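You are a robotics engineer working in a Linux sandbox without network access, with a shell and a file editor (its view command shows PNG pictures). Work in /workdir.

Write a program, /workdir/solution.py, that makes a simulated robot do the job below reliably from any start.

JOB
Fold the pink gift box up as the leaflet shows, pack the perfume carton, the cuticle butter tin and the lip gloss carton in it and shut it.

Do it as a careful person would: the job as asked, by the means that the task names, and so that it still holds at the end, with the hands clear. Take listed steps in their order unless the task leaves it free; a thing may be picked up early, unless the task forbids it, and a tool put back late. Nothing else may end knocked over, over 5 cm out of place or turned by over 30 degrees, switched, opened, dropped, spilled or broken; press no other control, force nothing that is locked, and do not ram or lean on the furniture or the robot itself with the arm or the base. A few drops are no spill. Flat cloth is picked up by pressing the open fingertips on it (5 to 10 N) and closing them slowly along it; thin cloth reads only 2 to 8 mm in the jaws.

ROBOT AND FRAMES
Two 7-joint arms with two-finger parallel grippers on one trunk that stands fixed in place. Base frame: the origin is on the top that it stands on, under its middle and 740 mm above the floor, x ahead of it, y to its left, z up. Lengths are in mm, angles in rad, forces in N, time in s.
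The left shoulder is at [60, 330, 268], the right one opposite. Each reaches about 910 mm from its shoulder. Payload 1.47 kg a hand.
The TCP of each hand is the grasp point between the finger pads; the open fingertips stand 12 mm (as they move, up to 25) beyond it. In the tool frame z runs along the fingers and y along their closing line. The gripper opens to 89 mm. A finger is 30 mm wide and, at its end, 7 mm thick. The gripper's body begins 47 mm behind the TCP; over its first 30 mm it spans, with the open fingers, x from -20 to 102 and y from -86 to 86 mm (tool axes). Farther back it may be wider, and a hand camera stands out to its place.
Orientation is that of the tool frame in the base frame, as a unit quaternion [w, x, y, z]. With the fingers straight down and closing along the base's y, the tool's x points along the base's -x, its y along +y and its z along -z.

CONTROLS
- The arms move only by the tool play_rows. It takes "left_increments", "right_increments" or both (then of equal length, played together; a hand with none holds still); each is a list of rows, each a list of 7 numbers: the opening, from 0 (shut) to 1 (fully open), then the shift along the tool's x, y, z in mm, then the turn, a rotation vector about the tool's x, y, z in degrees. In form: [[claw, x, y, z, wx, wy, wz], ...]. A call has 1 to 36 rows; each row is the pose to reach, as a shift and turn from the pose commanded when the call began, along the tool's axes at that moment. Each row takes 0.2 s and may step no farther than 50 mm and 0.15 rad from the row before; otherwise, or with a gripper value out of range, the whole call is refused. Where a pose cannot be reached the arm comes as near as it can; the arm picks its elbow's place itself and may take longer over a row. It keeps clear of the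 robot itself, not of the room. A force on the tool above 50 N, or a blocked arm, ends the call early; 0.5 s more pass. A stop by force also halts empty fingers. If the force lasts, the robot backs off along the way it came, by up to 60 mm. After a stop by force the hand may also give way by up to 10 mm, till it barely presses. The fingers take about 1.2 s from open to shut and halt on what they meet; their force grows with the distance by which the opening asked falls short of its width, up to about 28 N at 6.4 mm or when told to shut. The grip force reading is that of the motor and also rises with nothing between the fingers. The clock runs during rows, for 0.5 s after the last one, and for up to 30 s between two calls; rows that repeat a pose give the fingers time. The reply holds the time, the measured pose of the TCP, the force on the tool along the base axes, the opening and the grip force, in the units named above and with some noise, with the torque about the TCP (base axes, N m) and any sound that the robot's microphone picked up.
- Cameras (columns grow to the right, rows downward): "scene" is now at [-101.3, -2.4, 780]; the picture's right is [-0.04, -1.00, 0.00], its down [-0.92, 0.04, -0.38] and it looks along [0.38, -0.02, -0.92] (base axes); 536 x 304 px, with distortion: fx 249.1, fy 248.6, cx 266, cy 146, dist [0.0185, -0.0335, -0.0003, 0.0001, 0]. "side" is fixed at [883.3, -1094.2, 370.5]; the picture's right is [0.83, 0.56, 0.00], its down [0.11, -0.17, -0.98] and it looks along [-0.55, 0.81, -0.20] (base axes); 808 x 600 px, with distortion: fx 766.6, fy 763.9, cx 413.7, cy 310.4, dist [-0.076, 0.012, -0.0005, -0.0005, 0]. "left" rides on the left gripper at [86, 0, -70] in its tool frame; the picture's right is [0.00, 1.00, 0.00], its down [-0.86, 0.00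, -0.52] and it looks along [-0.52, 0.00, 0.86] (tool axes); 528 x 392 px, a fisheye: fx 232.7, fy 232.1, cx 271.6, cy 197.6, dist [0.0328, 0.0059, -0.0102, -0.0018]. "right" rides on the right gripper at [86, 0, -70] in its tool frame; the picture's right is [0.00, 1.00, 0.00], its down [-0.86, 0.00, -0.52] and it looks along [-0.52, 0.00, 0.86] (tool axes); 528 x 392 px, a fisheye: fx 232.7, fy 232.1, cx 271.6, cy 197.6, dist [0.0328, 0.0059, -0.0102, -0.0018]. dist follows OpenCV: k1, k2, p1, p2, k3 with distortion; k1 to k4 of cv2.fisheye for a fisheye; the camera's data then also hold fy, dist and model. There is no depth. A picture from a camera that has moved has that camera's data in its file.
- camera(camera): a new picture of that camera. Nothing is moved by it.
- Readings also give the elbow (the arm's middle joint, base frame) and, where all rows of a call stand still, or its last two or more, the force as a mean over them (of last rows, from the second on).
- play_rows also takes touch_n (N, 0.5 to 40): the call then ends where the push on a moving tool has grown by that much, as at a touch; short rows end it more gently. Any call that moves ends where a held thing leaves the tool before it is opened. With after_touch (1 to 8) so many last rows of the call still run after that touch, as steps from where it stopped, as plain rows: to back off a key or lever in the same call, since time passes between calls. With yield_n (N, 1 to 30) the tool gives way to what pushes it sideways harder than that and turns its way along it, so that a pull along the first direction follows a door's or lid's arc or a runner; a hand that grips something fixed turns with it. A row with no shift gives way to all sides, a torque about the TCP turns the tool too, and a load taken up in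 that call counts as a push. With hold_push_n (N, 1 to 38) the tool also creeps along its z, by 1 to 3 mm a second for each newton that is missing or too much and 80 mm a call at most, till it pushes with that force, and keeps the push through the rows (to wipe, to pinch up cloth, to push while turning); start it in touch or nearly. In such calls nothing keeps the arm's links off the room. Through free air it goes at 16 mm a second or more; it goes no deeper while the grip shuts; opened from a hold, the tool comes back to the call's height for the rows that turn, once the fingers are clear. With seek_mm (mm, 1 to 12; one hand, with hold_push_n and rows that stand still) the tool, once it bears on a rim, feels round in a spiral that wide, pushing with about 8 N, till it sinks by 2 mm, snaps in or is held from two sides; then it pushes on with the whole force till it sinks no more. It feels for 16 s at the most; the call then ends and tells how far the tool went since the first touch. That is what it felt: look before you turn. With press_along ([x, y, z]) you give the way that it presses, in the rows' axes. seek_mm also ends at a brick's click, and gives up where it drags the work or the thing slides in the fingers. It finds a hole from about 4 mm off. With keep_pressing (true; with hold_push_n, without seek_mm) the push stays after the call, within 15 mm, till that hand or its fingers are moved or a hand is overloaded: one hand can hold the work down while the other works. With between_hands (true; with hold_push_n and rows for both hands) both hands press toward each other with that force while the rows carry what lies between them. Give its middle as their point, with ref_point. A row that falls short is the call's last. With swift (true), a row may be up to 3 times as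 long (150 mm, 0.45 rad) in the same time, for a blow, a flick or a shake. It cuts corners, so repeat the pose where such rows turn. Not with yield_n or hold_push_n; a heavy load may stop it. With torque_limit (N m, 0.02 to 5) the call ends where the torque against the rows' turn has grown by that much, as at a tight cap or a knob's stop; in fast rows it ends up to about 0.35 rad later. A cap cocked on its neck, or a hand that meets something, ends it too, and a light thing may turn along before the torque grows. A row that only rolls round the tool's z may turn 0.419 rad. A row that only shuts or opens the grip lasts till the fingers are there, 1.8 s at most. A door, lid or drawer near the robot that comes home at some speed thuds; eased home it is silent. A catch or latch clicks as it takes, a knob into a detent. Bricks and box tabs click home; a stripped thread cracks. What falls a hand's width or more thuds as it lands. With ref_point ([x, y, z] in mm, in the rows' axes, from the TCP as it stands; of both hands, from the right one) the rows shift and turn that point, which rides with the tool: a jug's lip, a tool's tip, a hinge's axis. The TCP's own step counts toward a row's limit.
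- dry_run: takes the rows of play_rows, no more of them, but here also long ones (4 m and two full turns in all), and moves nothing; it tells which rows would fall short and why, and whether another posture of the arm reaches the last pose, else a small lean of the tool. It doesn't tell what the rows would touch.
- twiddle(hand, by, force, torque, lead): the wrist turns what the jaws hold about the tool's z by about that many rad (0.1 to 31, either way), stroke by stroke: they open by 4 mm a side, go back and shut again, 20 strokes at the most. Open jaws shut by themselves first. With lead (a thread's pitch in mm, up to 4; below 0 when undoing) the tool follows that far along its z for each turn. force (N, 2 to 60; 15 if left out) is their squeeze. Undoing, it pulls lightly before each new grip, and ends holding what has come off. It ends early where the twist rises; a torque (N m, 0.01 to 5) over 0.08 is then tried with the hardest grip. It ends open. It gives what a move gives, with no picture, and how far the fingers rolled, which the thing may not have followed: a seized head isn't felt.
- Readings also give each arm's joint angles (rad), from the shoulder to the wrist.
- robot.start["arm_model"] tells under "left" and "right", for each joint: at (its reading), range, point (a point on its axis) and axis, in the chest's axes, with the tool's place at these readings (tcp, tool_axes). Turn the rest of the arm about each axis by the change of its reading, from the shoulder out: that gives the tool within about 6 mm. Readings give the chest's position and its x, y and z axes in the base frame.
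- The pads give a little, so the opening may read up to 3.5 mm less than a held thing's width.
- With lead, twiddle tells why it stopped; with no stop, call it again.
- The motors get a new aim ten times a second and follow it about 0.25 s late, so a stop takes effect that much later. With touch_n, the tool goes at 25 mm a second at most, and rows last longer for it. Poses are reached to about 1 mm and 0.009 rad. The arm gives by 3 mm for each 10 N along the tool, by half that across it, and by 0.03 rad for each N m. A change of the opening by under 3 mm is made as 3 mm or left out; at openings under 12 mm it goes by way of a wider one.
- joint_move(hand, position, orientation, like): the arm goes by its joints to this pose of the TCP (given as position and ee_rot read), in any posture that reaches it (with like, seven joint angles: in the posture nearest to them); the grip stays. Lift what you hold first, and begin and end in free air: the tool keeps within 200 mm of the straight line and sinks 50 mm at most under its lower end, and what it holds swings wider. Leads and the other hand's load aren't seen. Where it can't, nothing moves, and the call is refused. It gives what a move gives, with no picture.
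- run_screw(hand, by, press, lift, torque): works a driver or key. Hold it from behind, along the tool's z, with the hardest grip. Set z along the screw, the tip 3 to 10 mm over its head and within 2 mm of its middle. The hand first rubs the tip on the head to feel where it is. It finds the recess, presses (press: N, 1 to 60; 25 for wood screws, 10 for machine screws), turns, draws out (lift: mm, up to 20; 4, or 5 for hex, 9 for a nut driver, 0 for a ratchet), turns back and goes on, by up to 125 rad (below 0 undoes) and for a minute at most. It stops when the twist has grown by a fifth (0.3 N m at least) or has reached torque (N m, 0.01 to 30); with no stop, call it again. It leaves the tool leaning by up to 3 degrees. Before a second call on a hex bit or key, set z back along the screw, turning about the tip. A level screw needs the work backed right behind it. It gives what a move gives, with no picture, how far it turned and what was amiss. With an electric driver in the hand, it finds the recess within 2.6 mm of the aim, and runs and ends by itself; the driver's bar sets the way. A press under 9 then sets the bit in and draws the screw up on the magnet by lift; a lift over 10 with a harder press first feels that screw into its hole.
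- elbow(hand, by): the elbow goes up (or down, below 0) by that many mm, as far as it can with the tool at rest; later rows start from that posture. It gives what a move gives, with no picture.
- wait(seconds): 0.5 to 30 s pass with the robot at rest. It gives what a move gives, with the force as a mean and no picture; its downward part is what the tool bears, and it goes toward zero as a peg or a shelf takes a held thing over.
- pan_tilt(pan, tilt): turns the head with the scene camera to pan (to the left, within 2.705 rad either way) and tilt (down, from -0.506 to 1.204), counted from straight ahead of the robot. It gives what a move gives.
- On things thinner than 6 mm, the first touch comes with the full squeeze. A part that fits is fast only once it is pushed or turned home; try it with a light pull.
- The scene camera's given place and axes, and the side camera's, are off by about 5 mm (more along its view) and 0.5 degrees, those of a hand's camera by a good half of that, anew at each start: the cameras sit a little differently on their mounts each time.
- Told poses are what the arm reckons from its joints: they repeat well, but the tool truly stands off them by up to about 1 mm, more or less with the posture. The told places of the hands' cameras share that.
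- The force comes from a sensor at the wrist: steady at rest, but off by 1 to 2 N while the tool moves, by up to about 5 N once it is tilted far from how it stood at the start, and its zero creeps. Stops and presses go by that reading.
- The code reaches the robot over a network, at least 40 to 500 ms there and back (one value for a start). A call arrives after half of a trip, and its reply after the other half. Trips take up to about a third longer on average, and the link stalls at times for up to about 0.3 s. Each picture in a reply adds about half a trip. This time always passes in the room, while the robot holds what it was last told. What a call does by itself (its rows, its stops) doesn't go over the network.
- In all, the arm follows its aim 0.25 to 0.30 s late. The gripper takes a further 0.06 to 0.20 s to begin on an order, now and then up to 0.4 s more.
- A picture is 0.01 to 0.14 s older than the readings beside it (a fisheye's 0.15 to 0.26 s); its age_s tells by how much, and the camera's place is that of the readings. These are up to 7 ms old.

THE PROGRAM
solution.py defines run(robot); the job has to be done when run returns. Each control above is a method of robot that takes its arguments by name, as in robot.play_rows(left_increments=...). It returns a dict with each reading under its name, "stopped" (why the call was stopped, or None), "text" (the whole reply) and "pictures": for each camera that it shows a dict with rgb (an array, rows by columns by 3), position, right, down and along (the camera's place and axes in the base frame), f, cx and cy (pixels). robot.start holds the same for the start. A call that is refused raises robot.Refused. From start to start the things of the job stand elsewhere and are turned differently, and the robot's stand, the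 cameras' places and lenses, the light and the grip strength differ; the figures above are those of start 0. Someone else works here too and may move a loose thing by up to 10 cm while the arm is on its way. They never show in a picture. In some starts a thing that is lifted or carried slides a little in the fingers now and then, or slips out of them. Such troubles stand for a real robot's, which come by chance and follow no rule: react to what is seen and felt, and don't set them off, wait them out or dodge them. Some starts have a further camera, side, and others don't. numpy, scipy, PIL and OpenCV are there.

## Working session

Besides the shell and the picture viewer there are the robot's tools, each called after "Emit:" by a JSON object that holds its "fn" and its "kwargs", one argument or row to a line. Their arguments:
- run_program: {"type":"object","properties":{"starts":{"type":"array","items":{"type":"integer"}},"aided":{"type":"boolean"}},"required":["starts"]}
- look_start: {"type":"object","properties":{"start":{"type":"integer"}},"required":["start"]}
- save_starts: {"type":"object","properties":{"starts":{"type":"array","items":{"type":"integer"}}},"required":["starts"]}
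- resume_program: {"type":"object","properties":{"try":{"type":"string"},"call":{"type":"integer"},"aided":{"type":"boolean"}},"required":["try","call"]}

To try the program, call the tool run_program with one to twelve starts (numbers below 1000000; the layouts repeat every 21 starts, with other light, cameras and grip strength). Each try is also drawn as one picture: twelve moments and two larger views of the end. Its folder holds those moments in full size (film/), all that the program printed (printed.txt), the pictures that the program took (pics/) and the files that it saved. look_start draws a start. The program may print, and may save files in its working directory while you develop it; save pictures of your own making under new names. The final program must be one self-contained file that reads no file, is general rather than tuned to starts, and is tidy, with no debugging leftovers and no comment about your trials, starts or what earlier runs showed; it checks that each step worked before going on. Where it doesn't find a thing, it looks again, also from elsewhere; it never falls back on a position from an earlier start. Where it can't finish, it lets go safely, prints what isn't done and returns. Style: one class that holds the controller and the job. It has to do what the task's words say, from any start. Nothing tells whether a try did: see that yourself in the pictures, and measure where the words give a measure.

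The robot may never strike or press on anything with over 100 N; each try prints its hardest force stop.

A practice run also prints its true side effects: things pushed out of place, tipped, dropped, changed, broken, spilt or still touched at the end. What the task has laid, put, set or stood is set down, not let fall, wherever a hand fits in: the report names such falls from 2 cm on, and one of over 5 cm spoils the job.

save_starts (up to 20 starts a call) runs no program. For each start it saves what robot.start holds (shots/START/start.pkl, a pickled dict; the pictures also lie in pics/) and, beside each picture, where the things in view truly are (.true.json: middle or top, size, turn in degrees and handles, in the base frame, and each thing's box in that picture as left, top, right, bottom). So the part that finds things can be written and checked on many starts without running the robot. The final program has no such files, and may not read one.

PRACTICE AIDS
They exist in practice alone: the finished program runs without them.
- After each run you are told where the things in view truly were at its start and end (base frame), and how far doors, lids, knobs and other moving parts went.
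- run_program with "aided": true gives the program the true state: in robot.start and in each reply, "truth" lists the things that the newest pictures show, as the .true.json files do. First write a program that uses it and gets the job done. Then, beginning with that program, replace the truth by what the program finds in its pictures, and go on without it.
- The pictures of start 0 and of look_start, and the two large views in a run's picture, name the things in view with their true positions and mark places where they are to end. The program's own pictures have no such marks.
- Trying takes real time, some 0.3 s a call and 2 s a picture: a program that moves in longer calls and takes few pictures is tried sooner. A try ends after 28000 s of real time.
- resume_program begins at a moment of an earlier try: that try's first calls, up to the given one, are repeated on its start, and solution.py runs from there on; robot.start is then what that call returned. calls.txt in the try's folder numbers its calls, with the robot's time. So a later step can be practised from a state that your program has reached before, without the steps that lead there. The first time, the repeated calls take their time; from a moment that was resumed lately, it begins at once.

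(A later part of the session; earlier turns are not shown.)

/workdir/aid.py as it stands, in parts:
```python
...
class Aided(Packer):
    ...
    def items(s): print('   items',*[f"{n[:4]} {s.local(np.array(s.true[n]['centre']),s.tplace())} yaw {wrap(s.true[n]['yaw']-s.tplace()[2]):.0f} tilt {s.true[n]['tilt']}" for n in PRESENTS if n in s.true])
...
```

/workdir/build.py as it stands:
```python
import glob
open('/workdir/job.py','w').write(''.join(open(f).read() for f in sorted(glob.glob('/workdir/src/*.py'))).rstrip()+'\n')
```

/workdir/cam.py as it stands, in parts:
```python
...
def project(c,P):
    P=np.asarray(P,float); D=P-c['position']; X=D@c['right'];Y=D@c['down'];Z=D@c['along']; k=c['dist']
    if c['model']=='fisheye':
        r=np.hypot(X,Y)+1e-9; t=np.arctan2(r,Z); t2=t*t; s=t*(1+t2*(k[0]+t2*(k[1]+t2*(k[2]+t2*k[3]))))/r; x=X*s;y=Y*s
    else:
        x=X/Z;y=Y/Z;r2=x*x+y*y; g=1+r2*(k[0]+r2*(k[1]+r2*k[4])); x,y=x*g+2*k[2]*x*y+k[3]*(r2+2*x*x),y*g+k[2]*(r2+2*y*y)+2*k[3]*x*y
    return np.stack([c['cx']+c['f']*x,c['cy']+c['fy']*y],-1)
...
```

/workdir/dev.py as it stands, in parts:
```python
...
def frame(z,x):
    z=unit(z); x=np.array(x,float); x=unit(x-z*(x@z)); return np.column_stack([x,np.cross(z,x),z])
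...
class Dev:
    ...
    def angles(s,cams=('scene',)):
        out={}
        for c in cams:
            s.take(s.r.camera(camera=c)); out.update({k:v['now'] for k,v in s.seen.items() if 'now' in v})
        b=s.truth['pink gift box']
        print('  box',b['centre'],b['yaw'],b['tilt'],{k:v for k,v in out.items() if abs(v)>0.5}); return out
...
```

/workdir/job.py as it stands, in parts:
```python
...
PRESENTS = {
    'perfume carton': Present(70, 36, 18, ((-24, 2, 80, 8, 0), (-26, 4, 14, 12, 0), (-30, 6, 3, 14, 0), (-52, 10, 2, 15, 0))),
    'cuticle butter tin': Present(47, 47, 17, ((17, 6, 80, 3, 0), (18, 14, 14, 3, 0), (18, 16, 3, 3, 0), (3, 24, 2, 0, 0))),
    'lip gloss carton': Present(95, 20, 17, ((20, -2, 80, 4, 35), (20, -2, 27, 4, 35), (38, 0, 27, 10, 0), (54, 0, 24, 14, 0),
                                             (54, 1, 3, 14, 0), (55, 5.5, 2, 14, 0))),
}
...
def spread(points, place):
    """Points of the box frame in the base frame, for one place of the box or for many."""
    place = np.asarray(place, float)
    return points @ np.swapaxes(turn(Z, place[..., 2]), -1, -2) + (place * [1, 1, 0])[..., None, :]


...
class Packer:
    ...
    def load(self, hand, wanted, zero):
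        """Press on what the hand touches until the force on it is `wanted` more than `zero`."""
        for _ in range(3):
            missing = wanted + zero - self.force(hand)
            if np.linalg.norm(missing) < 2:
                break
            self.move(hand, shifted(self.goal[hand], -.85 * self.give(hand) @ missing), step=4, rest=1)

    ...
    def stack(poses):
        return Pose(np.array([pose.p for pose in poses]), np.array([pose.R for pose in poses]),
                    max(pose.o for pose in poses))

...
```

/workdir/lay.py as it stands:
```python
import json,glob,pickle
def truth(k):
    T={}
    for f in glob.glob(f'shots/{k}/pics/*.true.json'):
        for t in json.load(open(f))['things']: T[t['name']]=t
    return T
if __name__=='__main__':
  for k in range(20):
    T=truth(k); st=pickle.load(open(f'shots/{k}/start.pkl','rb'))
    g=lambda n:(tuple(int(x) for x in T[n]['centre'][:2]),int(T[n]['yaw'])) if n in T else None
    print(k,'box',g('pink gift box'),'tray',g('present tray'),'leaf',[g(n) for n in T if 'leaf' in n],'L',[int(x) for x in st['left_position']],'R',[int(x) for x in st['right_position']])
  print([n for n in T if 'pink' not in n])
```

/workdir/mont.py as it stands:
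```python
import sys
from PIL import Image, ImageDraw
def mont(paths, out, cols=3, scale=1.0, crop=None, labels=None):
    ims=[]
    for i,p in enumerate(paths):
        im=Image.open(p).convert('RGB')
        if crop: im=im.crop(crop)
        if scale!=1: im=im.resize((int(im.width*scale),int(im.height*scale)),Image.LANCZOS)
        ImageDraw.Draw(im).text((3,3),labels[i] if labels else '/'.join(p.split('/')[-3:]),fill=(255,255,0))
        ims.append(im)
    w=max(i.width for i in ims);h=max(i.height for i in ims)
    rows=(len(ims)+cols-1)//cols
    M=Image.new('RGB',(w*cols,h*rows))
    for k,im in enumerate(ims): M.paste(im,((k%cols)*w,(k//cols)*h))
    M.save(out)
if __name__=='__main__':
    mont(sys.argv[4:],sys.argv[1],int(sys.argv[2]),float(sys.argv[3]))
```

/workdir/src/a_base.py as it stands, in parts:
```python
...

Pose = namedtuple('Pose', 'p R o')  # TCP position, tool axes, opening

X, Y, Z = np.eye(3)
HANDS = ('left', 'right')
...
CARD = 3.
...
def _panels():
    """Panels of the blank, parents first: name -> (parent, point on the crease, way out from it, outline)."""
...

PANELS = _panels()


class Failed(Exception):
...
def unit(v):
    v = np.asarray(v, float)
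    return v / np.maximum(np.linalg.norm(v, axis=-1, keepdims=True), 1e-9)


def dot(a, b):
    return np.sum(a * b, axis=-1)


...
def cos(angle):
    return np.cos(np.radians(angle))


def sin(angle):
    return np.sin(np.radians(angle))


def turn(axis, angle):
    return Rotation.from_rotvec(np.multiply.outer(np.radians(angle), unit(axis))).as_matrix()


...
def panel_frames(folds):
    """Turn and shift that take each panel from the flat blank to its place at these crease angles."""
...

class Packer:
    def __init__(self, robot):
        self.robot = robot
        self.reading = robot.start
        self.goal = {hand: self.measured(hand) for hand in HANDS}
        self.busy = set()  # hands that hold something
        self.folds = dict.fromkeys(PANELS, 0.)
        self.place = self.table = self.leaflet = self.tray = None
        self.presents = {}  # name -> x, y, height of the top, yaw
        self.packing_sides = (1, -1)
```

View /workdir/v/a.png

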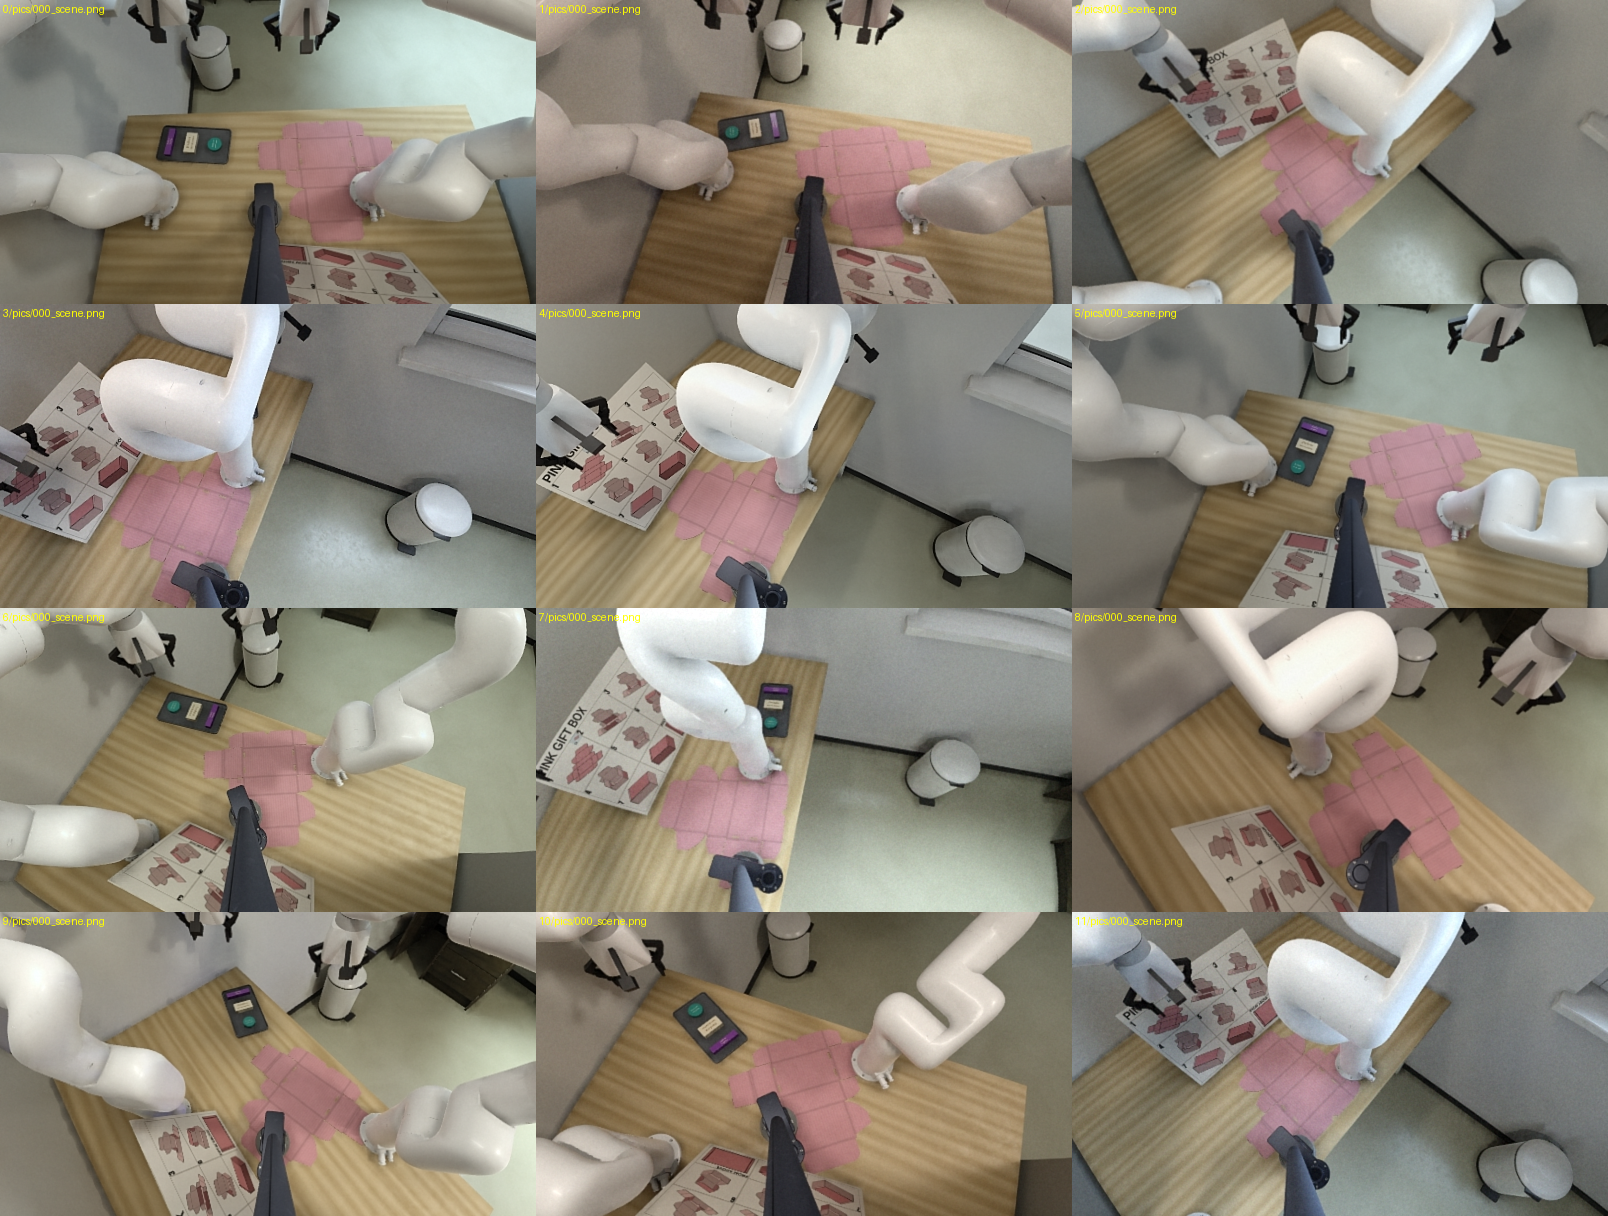

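```bash
cd /workdir; ls runs/060_start9/pics/*.png runs/056_start9/pics/*.png runs/055_start9/pics/*.png runs/032_start9/pics/*.png| tr '\n' ' '; python mont.py v/a.png 4 0.75 shots/{2,3,7,8,12,17,0,9}/pics/000_{left,right}.png
```

```text
runs/032_start9/pics/000_left.png runs/032_start9/pics/000_right.png runs/032_start9/pics/000_scene.png runs/032_start9/pics/000_side.png runs/032_start9/pics/001_scene.png runs/032_start9/pics/002_side.png runs/032_start9/pics/013_scene.png runs/032_start9/pics/014_side.png runs/032_start9/pics/037_scene.png runs/032_start9/pics/038_side.png runs/032_start9/pics/051_scene.png runs/032_start9/pics/052_side.png runs/055_start9/pics/372_side.png runs/055_start9/pics/373_scene.png runs/055_start9/pics/374_side.png runs/055_start9/pics/381_right.png runs/055_start9/pics/404_scene.png runs/055_start9/pics/405_side.png runs/056_start9/pics/406_side.png runs/056_start9/pics/407_scene.png runs/056_start9/pics/408_side.png runs/056_start9/pics/425_scene.png runs/056_start9/pics/426_side.png runs/056_start9/pics/437_scene.png runs/056_start9/pics/438_side.png runs/056_start9/pics/458_scene.png runs/056_start9/pics/459_side.png runs/056_start9/pics/470_scene.png runs/056_start9/pics/471_side.png runs/056_start9/pics/490_scene.png runs/056_start9/pics/491_side.png runs/060_start9/pics/407_side.png runs/060_start9/pics/408_scene.png runs/060_start9/pics/409_side.png runs/060_start9/pics/417_right.png runs/060_start9/pics/422_left.png runs/060_start9/pics/423_right.png runs/060_start9/pics/424_scene.png runs/060_start9/pics/433_right.png runs/060_start9/pics/438_left.png runs/060_start9/pics/439_right.png runs/060_start9/pics/440_scene.png runs/060_start9/pics/450_left.png runs/060_start9/pics/455_left.png runs/060_start9/pics/456_right.png runs/060_start9/pics/457_scene.png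 
```

View /workdir/v/a.png

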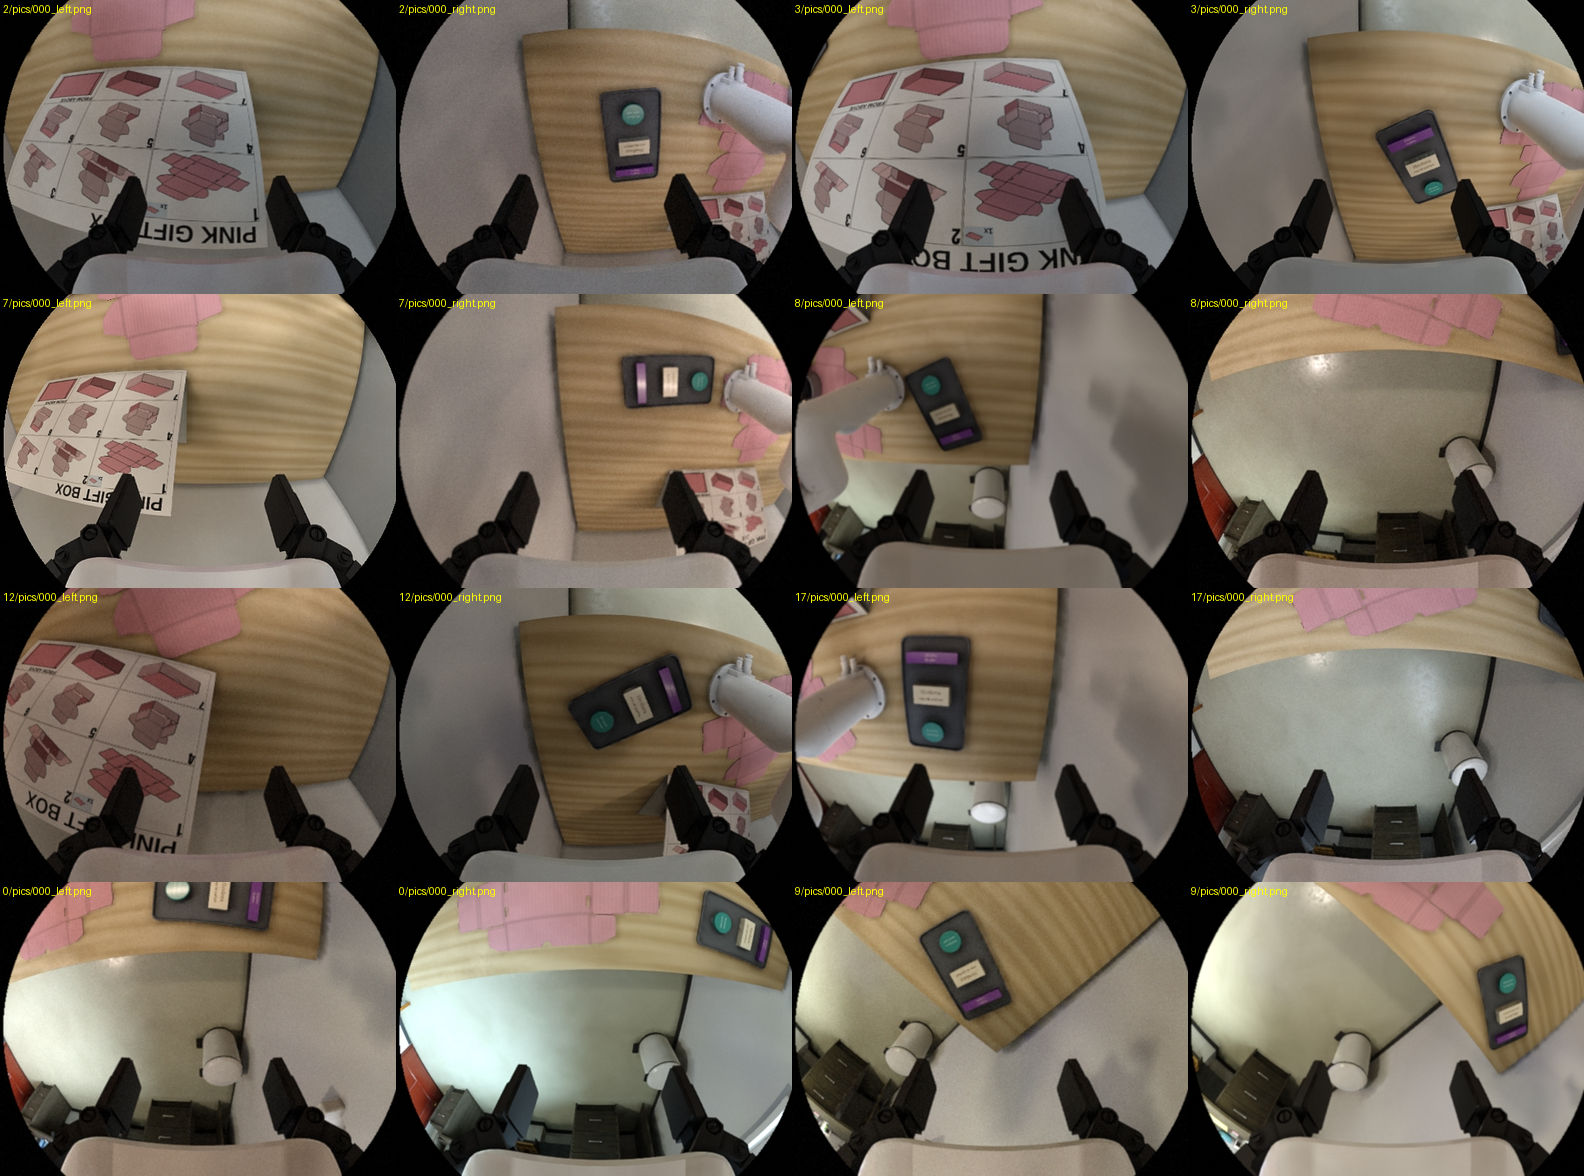

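```bash
cd /workdir; python mont.py v/a.png 3 1.0 runs/060_start9/pics/{417_right,423_right,433_right,439_right,450_left,455_left}.png runs/055_start9/pics/381_right.png runs/060_start9/pics/{424_scene,457_scene}.png
```

```text
(no output)
```

View /workdir/v/a.png

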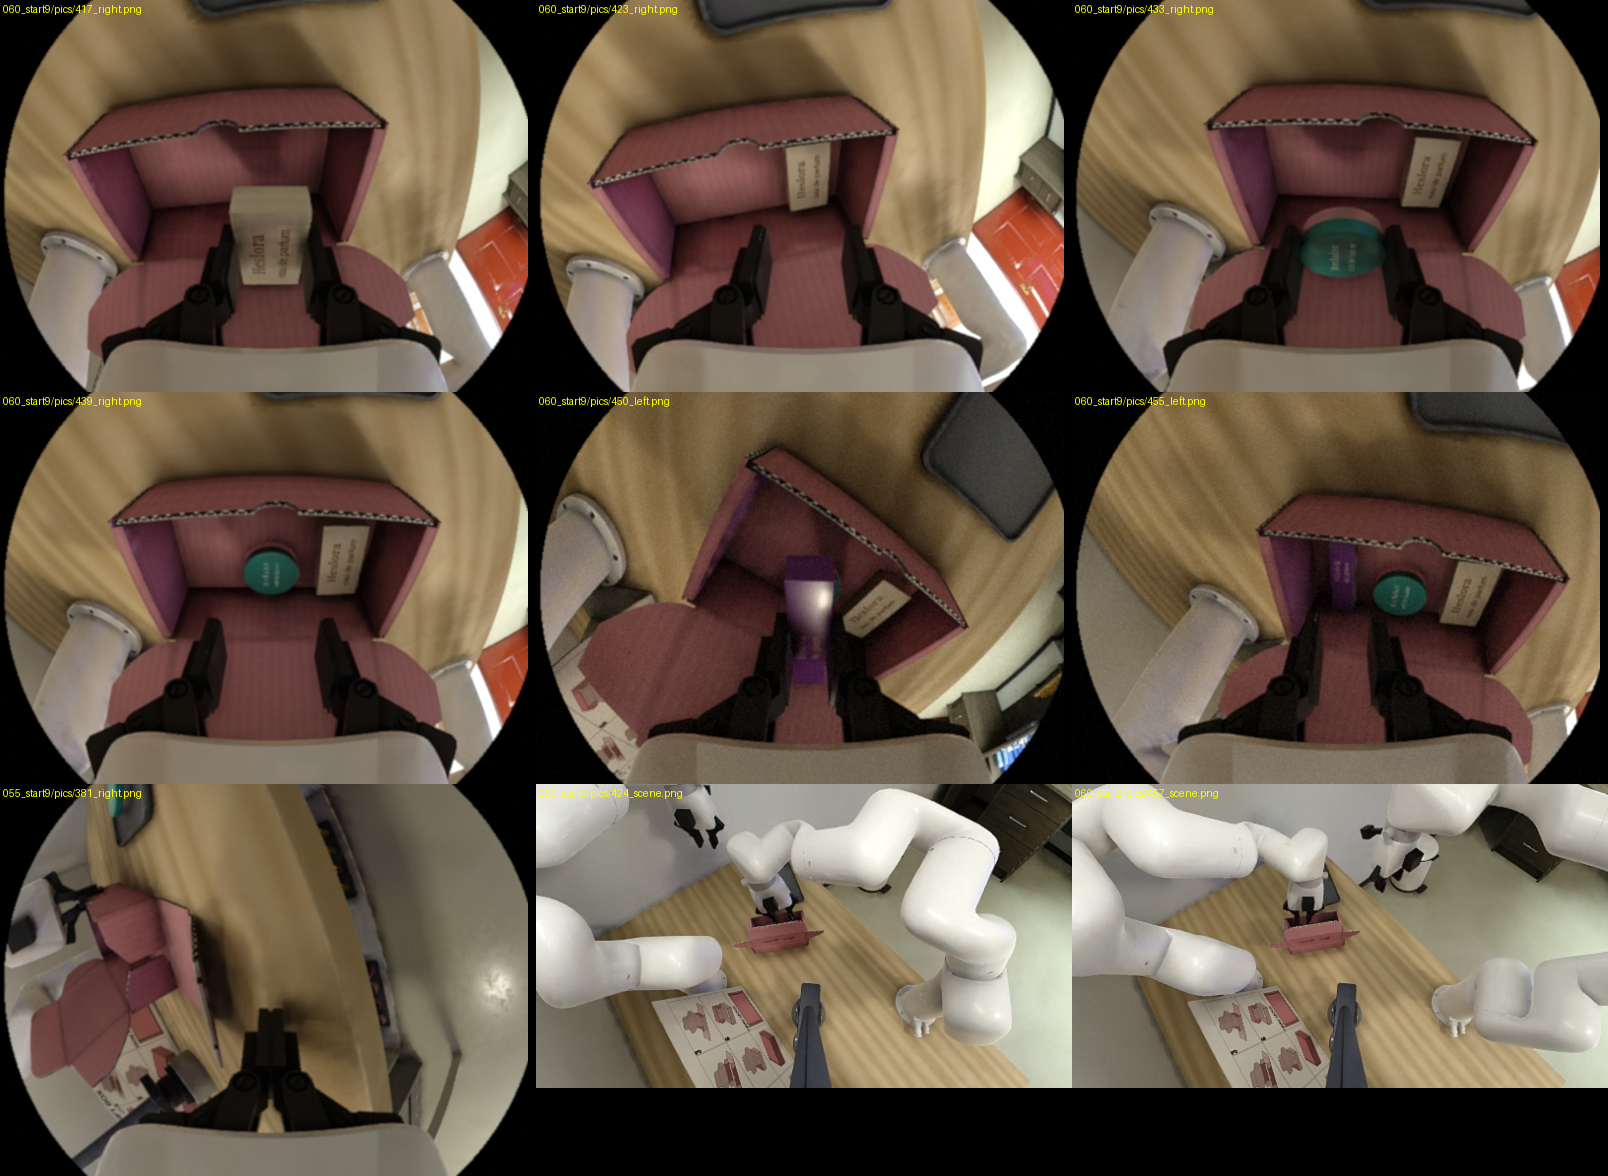

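```bash
cd /workdir
cat > t.py <<'E'
import numpy as np,cv2,pickle
from lay import truth
from cam import project
from job import *
def chroma(rgb):
    l=np.log(cv2.GaussianBlur(rgb.astype(np.float32),(0,0),.8)+4); return np.dstack([l[...,0]-l[...,1],l[...,2]-l[...,1]]),l[...,1]
def woodc(c,l):
    s=c[::3,::3][l[::3,::3]>3.6]; y=-s[:,1]; w=np.median(s[(y>np.percentile(y,85))&(y<np.percentile(y,97))],0)
    for _ in range(5): w=s[np.linalg.norm(s-w,axis=1)<.1].mean(0)
    return w,np.median(l[np.linalg.norm(c-w,axis=-1)<.1]),s[np.linalg.norm(s-w,axis=1)<.15].std(0)
out={}
for k in range(20):
    T=truth(k); st=pickle.load(open(f'shots/{k}/start.pkl','rb'))
    for cam in ('scene','left','right'):
        p=dict(st['pictures'][cam]); c,l=chroma(p['rgb']); w,wl,sd=woodc(c,l); out.setdefault('wood',[]).append([*w,wl]); out.setdefault('woodsd',[]).append([*sd,0])
        import json; vis={t['name']:t for t in json.load(open(f'shots/{k}/pics/000_{cam}.true.json'))['things'] if 'box' in t}
        for n in ('pink gift box',*PRESENTS,'present tray'):
            if n not in vis: continue
            t=T[n]; g=np.array([(a,b,0) for a in np.linspace(-.25,.25,5) for b in np.linspace(-.25,.25,5)])*[*t['size'][:2],0]
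            if n=='present tray': g=np.array([(a,b,0) for a in (-56,56) for b in np.linspace(-100,100,9)],float)
            P=spread(g,[*t['centre'][:2],t['yaw']])+[0,0,t['foot_top_z'][1]]; uv=project(p,P).round().astype(int)
            ok=(uv>=0).all(1)&(uv<p['rgb'].shape[1::-1]).all(1)
            if ok.sum()<10: continue
            uv=uv[ok]; out.setdefault(n+('/s' if cam=='scene' else '/h'),[]).append([*(np.median(c[uv[:,1],uv[:,0]],0)-w),np.median(l[uv[:,1],uv[:,0]])-wl])
        if cam!='scene': out.setdefault('body',[]).append([*(np.median(c[370:388,220:320].reshape(-1,2),0)-w),np.median(l[370:388,220:320])-wl])
np.set_printoptions(precision=2,suppress=True,linewidth=200)
for n,v in out.items():
    v=np.array(v); print(n,len(v)); print(np.percentile(v,[0,10,50,90,100],axis=0).T.reshape(1,-1))
print(st['pictures']['left'].keys())
E
python t.py
```

```text
wood 60
[[ 0.05  0.1   0.14  0.21  0.27 -0.51 -0.37 -0.31 -0.23 -0.15  4.37  4.51  4.78  4.96  5.04]]
woodsd 60
[[0.02 0.02 0.03 0.05 0.06 0.04 0.04 0.06 0.07 0.07 0.   0.   0.   0.   0.  ]]
pink gift box/s 20
[[ 0.09  0.13  0.16  0.19  0.2   0.29  0.3   0.32  0.39  0.44 -0.1  -0.07  0.16  0.3   0.46]]
perfume carton/s 12
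[[-0.15 -0.14 -0.09 -0.07 -0.05  0.11  0.13  0.17  0.29  0.3   0.17  0.18  0.33  0.58  0.75]]
cuticle butter tin/s 10
[[-0.94 -0.93 -0.82 -0.72 -0.17  0.19  0.2   0.22  0.32  0.35 -0.19 -0.12 -0.06  0.27  0.44]]
lip gloss carton/s 11
[[-0.14 -0.04  0.29  0.36  0.36  0.3   0.56  0.85  0.97  1.   -0.86 -0.84 -0.73  0.27  0.62]]
present tray/s 16
[[-0.15 -0.14 -0.12 -0.09 -0.04  0.21  0.25  0.29  0.32  0.35 -0.86 -0.8  -0.48  0.55  0.64]]
pink gift box/h 17
[[-0.22 -0.22  0.15  0.19  0.2   0.24  0.24  0.31  0.37  0.37 -0.05 -0.01  0.06  0.48  0.56]]
perfume carton/h 31
[[-0.13 -0.1  -0.07 -0.01  0.05 -0.04  0.09  0.16  0.22  0.28 -3.5  -3.38  0.3   0.45  0.57]]
cuticle butter tin/h 31
[[-1.08 -0.97 -0.77 -0.14 -0.03  0.04  0.14  0.22  0.28  0.32 -3.56 -3.35 -0.05  0.15  0.49]]
lip gloss carton/h 29
[[-0.19 -0.13  0.31  0.41  0.47  0.18  0.28  0.82  0.96  1.03 -3.25 -2.95 -0.71 -0.29  0.16]]
body 40
[[-0.21 -0.2  -0.09 -0.01  0.05  0.07  0.15  0.27  0.34  0.37 -0.2  -0.08  0.07  0.3   0.46]]
present tray/h 34
[[-0.2  -0.17 -0.13 -0.07 -0.03  0.18  0.23  0.29  0.34  0.39 -3.46 -3.37 -0.87 -0.61 -0.45]]
dict_keys(['position', 'right', 'down', 'along', 'f', 'cx', 'cy', 'fy', 'dist', 'model', 'age_s', 'rgb'])
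```

```bash
cd /workdir; python - <<'E'
s=open('src/a_base.py').read()
i=s.index('class Packer:')
open('src/a_base.py','w').write(s[:i])
open('src/a_c_class.py','w').write(s[i:])
E
cat > src/a_bb_vision.py <<'E'
def ramp(value, low, high):
    return np.clip((value - low) / (high - low), 0, 1)


def blur(image, width):
    return cv2.GaussianBlur(image, (0, 0), width)


def colours(rgb):
    """Maps from 0 to 1 of what a picture shows. Colours are judged against the table's wood, whatever the light."""
    r, g, b = np.moveaxis(np.log(blur(rgb.astype(np.float32), .7) + 4), -1, 0)
    tints = np.stack([r - g, b - g, g], -1)
    some = tints[::3, ::3][g[::3, ::3] > 3.6]
    some = some[abs(some[:, 0] + some[:, 1] + .1) < .3]
    warmth = some[:, 0] * .5 - some[:, 1]
    wood = np.median(some[(warmth > np.percentile(warmth, 86)) & (warmth < np.percentile(warmth, 98))], 0)
    for _ in range(3):
        wood = some[np.linalg.norm((some - wood)[:, :2], axis=1) < .1].mean(0)
    red, blue, light = np.moveaxis(tints - wood, -1, 0)
    lit = ramp(light, -2, -1.6)
    maps = {
        'wood': ramp(.4 * red + .92 * blue, .28, .08) * ramp(red - .4 * blue, -.17, -.11) * ramp(light, -1.5, -1.1),
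        'pink': ramp(.4 * red + .92 * blue, .08, .28) * ramp(red, -.02, .07) * lit,
        'white': ramp(red - .5 * blue, -.1, -.2) * ramp(red, -.35, -.25) * ramp(light, -.7, -.4),
        'dark': ramp(light, -.25, -.55) * ramp(blue, .08, .18) * ramp(red, .05, -.02) * ramp(red, -.45, -.3),
        'perfume carton': (ramp(light, -.45, .05) * ramp(blue, .04, .1) * ramp(blue, .34, .26)
                           * ramp(red, .06, .01) * ramp(red, -.3, -.2)),
        'cuticle butter tin': ramp(red, -.3, -.6) * lit,
        'lip gloss carton': ramp(blue, .45, .7) * ramp(red, -.05, .1) * lit,
    }
    return {name: image.astype(np.float32) for name, image in maps.items()}


def project(view, points):
    """Pixels at which a camera sees points of the base frame. Those out of its sight come to lie off the picture."""
    x, y, z = np.moveaxis((points - view['position']) @ view['axes'], -1, 0)
    aside, k = np.hypot(x, y) + 1e-9, view['dist']
    angle = np.arctan2(aside, z)
    if view['model'] == 'fisheye':
        radius = angle * np.polyval([k[3], k[2], k[1], k[0], 1], angle ** 2)
    else:
        radius = np.tan(np.minimum(angle, 1))
        radius = radius * np.polyval([k[4], k[1], k[0], 1], radius ** 2)
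    pixels = np.stack([view['cx'] + view['f'] * radius * x / aside, view['cy'] + view['fy'] * radius * y / aside], -1)
    return np.where((angle < (1.04 if view['model'] == 'fisheye' else .92))[..., None], pixels, -9)


def sample(image, pixels):
    """Values of an image at a table of pixels; zero off the picture."""
    return cv2.remap(image, pixels.astype(np.float32), None, cv2.INTER_LINEAR)


def rectangle(length, width, corner=0.):
    """Outline of a rectangle with round corners."""
    return [(np.sign(cos(quarter)) * (length / 2 - corner) + corner * cos(quarter + by),
             np.sign(sin(quarter)) * (width / 2 - corner) + corner * sin(quarter + by))
            for quarter in (45, 135, 225, 315) for by in ((-45, -22.5, 0, 22.5, 45) if corner else (0,))]


def grid(xs, ys, z=0.):
    return np.array([(x, y, z) for x in xs for y in ys], float)


def solid(outlines, thickness, spacing):
    """Plates with these outlines: points along their rims, the way out at each, and the plate that each is on."""
    rims = []
    for plate, outline in enumerate(outlines):
        corners = np.c_[outline, np.full(len(outline), thickness / 2)]
        for start, end in zip(corners, np.roll(corners, -1, 0)):
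            out = unit(np.cross(end - start, Z))
            count = round(np.linalg.norm(end - start) / spacing)
            rims += [(start + (end - start) * (k + .5) / count, out * np.sign(out @ (start - corners.mean(0))), plate)
                     for k in range(count)]
    return Solid(thickness, *map(np.array, zip(*rims)))


def rim(shape, frames):
    R, t = frames
    return np.einsum('nij,nj->ni', R[shape.plates], shape.points) + t[shape.plates]


def covers(shape, frames, eye, rays):
    """Which rays from `eye` meet a shape."""
    met = np.zeros(len(rays), bool)
    for plate, (R, t) in enumerate(zip(*frames)):
        start, ways = (eye - t) @ R, rays @ R + 1e-9
        far = (shape.thickness / 2 - start[2]) / ways[:, 2]
        own = shape.plates == plate
        beyond = (start + ways * far[:, None]) @ shape.outs[own].T - dot(shape.points[own], shape.outs[own])
        met |= (far > 0) & (beyond.max(1) < .5)
    return met


def contour(shape, frames, eye):
    """A shape's outline as seen from `eye`: which points of its rims are on it, where, and the way out across it."""
    R, middle = frames[0][shape.plates], rim(shape, frames)
    out, rays = np.einsum('nij,nj->ni', R, shape.outs), middle - eye
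    up = R[:, :, 2] * np.where((dot(rays, R[:, :, 2]) < 0) != (dot(rays, out) < 0), 1, -1)[:, None]
    points = middle + up * shape.thickness / 2
    across = unit(np.cross(rays, np.cross(up, out)))
    across *= np.sign(dot(across, out + up))[:, None]
    on = ~(covers(shape, frames, eye, points + 3 * across - eye) | covers(shape, frames, eye, points + 8 * across - eye))
    return on, points[on], across[on]


def find_edges(view, points, across, inside, outside, span):
    """How many pixels out across an expected outline a picture shows it, and how clearly."""
    steps = np.arange(-span - 8, span + 9)
    pixel = np.linalg.norm(points - view['position'], axis=1)[:, None, None] / view['f']
    pixels = project(view, points[:, None] + across[:, None] * pixel * steps[:, None])
    within = cv2.dilate(sample(inside, pixels), np.ones((1, 5)))[:, 4:-12]
    total = np.cumsum(sample(outside, pixels), axis=1)
    before, after = (total[:, 7:-9] - total[:, 3:-13]) / 4, (total[:, 12:-4] - total[:, 8:-8]) / 4
    clear = (after - before) * np.minimum(1.5 * within, 1)
    rows, best = np.arange(len(points)), (clear - .25 * (steps[8:-8] / span) ** 2).argmax(1)
    before, after = (total[rows, best + 5] - total[rows, best + 3]) / 2, (total[rows, best + 12] - total[rows, best + 10]) / 2
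    share = ((total[rows, best + 10] - total[rows, best + 5]) / 5 - before) / np.maximum(after - before, .3)
    return steps[best + 8] + np.clip(2.5 - 5 * share, -1.5, 1.5), ramp(clear[rows, best], .4, .7)


def search(views, marks, centre, distance, yaws, cell):
    """Place within `distance` of `centre` at which a thing's marks agree best with the pictures, and how well.

    Each set of marks is a table of points on the thing and a function that scores the colours of a picture there.
    """
    cells = int(distance / cell)
    margin = int(max(np.linalg.norm(points[:, :2], axis=1).max() for points, _ in marks) / cell) + 2
    line = np.arange(-cells - margin, cells + margin + 1) * cell
    plane = np.stack(np.meshgrid(line + centre[0], line + centre[1], 0., indexing='ij'), -1)[:, :, 0]
    totals = np.zeros((len(yaws), 2 * cells + 1, 2 * cells + 1), np.float32)
    for points, score in marks:
        levels = np.round(points[:, 2] / cell) * cell
        images = [(view, score(view['maps']), np.ones_like(view['maps']['wood'])) for view in views]
        for level in np.unique(levels):
            chosen = points[levels == level]
            seen = np.zeros((2, len(line), len(line)), np.float32)
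            for view, *pair in images:
                pixels = project(view, plane + Z * chosen[:, 2].mean())
                seen += [sample(image, pixels) for image in pair]
            mean = seen[0] / (seen[1] + .3) / len(points)
            for total, yaw in zip(totals, yaws):
                for i, j in np.round(spread(chosen, (0, 0, yaw))[:, :2] / cell).astype(int) + margin:
                    total += mean[i:i + 2 * cells + 1, j:j + 2 * cells + 1]
    k, i, j = np.unravel_index(totals.argmax(), totals.shape)
    return np.array([centre[0] + (i - cells) * cell, centre[1] + (j - cells) * cell, yaws[k]], float), totals.max()


def box_frames(state):
    """Turns and shifts of all panels, for a state made of the box's place and its crease angles."""
    frames = panel_frames(dict(zip(CREASES, state[3:])))
    return (turn(Z, state[2]) @ np.array([frames[name][0] for name in PANELS]),
            spread(np.array([frames[name][1] for name in PANELS]), state[:3]))


def lying(height=0., slope=0.):
    """Function that gives the frame of a single plate for its place."""
    return lambda place: ((turn(Z, place[2]) @ turn(X, slope))[None], np.array([[place[0], place[1], height]]))


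BLANK = solid([outline for *_, outline in PANELS.values()], CARD, 9)


E
python - <<'E'
s=open('/workdir/src/a_base.py').read()
s=s.replace("Pose = namedtuple('Pose', 'p R o')  # TCP position, tool axes, opening\n","Pose = namedtuple('Pose', 'p R o')  # TCP position, tool axes, opening\nSolid = namedtuple('Solid', 'thickness points outs plates')\n")
s=s.replace("PANELS = _panels()\n","PANELS = _panels()\nCREASES = list(PANELS)[1:]\n")
open('/workdir/src/a_base.py','w').write(s)
E
ls src; python build.py; cat > t.py <<'E'
import numpy as np,cv2,pickle,sys
from job import *
ims=[]
for k in map(int,sys.argv[1:]):
    st=pickle.load(open(f'shots/{k}/start.pkl','rb'))
    row=[]
    for cam in ('scene','left','right'):
        p=st['pictures'][cam]; m=colours(p['rgb'])
        col={'wood':(0,140,200),'pink':(200,120,255),'white':(200,200,200),'dark':(120,0,0),'perfume carton':(0,200,0),'cuticle butter tin':(255,255,0),'lip gloss carton':(255,0,0)}
        im=np.clip(sum(m[n][...,None]*np.array(c) for n,c in col.items()),0,255).astype(np.uint8)
        row.append(cv2.resize(im,(int(im.shape[1]*196/im.shape[0]),196),interpolation=cv2.INTER_AREA))
    ims.append(np.hstack(row))
w=min(i.shape[1] for i in ims); ims=[i[:,:w] for i in ims]
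cv2.imwrite('v/a.png',np.vstack([np.hstack(ims[i:i+2]) for i in range(0,len(ims),2)]))
E
python t.py 0 1 2 3 7 8 9 10 12 17
```

```text
a_base.py
a_bb_vision.py
a_c_class.py
b_move.py
c_plan.py
e_job.py
```

View /workdir/v/a.png

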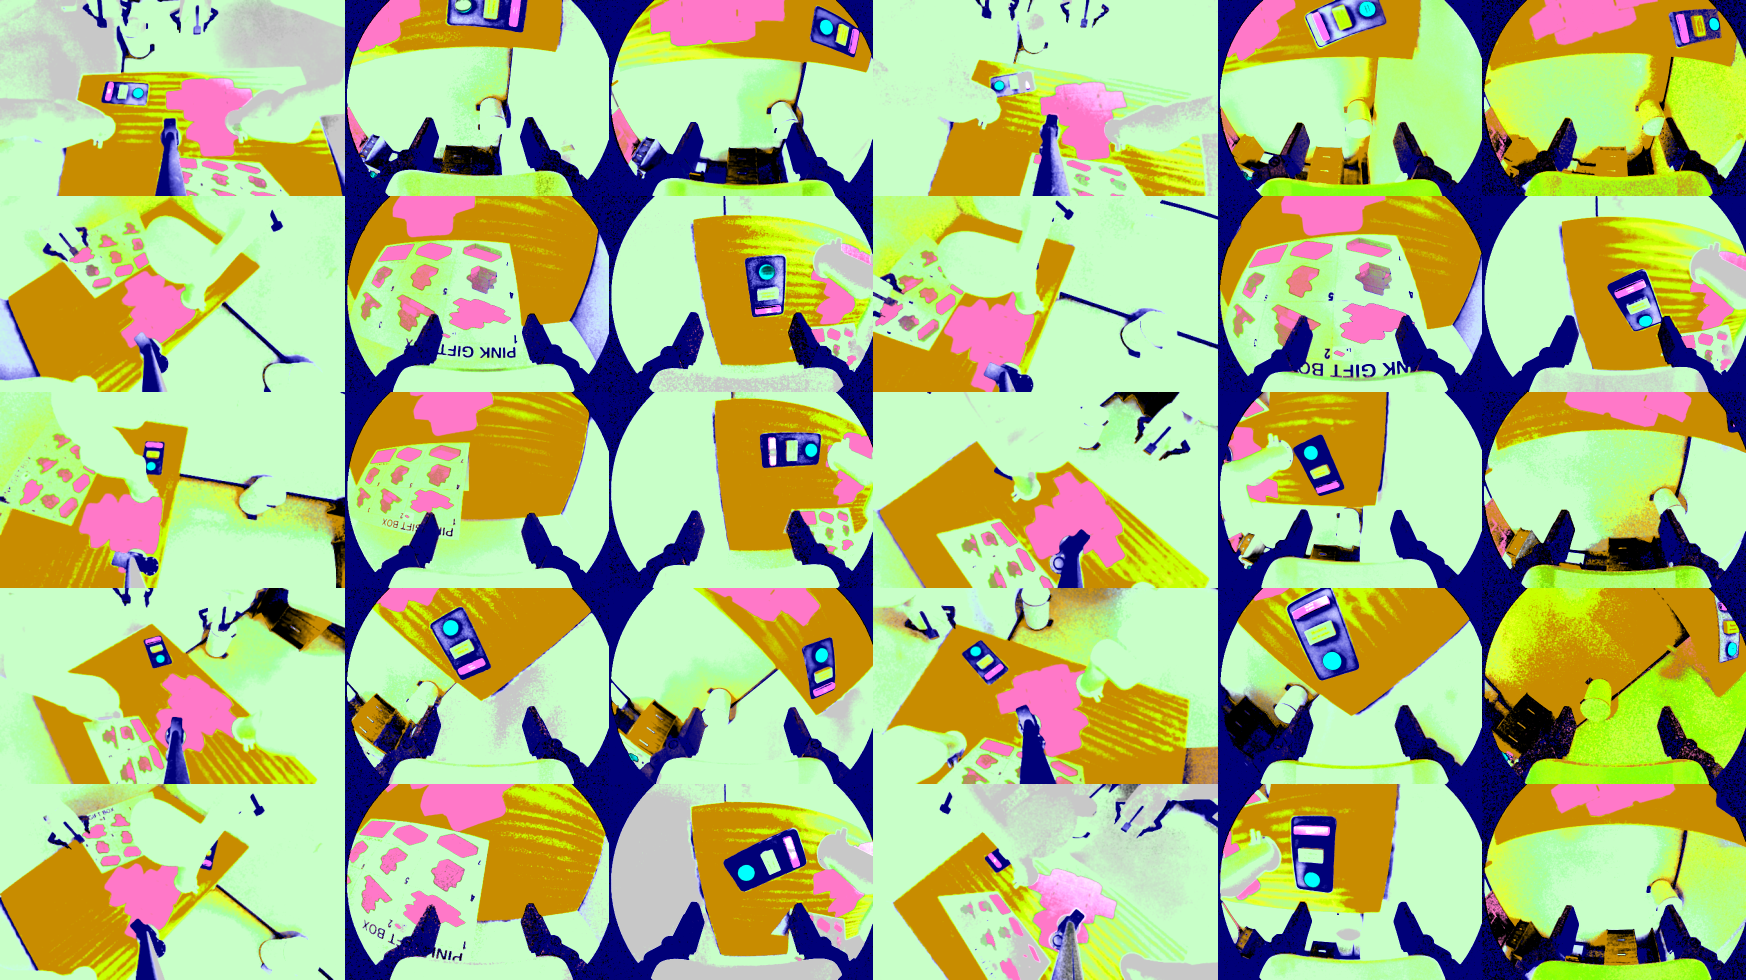

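```bash
cd /workdir; ls runs/0[3-5]*/pics/*_{left,right}.png | grep -v 000_ | tr '\n' ' ' | sed 's/runs\///g;s/_start9\/pics//g'; cat > t.py <<'E'
import numpy as np,cv2,pickle,sys
from job import *
def pk(rgb):
    r,g,b=np.moveaxis(np.log(blur(rgb.astype(np.float32),.6)+4),-1,0)
    m=.92*(r-g)+.38*(b-g); return np.clip((m+.1)*500,0,255).astype(np.uint8)
L=[('runs/055_start9/pics/381_right.png',(10,70,250,310)),('runs/060_start9/pics/450_left.png',(30,30,270,270)),('shots/8/pics/000_right.png',(200,0,440,240))]
a=[];b=[]
for f,(x0,y0,x1,y1) in L:
    im=cv2.imread(f); a.append(cv2.resize(im[y0:y1,x0:x1],None,fx=2.3,fy=2.3,interpolation=cv2.INTER_CUBIC)); b.append(cv2.resize(cv2.cvtColor(pk(im[...,::-1]),cv2.COLOR_GRAY2BGR)[y0:y1,x0:x1],None,fx=2.3,fy=2.3,interpolation=cv2.INTER_CUBIC))
cv2.imwrite('v/a.png',np.vstack([np.hstack(a),np.hstack(b)]))
E
python t.py
```

```text
043/250_left.png 043/255_left.png 043/260_left.png 043/268_left.png 044/265_left.png 044/272_left.png 044/276_left.png 045/248_left.png 045/252_left.png 045/256_left.png 045/260_left.png 045/267_left.png 046/249_left.png 046/253_left.png 046/257_left.png 046/261_left.png 046/268_left.png 047/250_left.png 047/263_left.png 048/269_left.png 048/271_left.png 048/283_left.png 049/247_left.png 049/372_right.png 050/364_right.png 050/382_right.png 051/365_right.png 051/383_right.png 052/378_right.png 053/381_right.png 054/381_right.png 055/381_right.png 
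```

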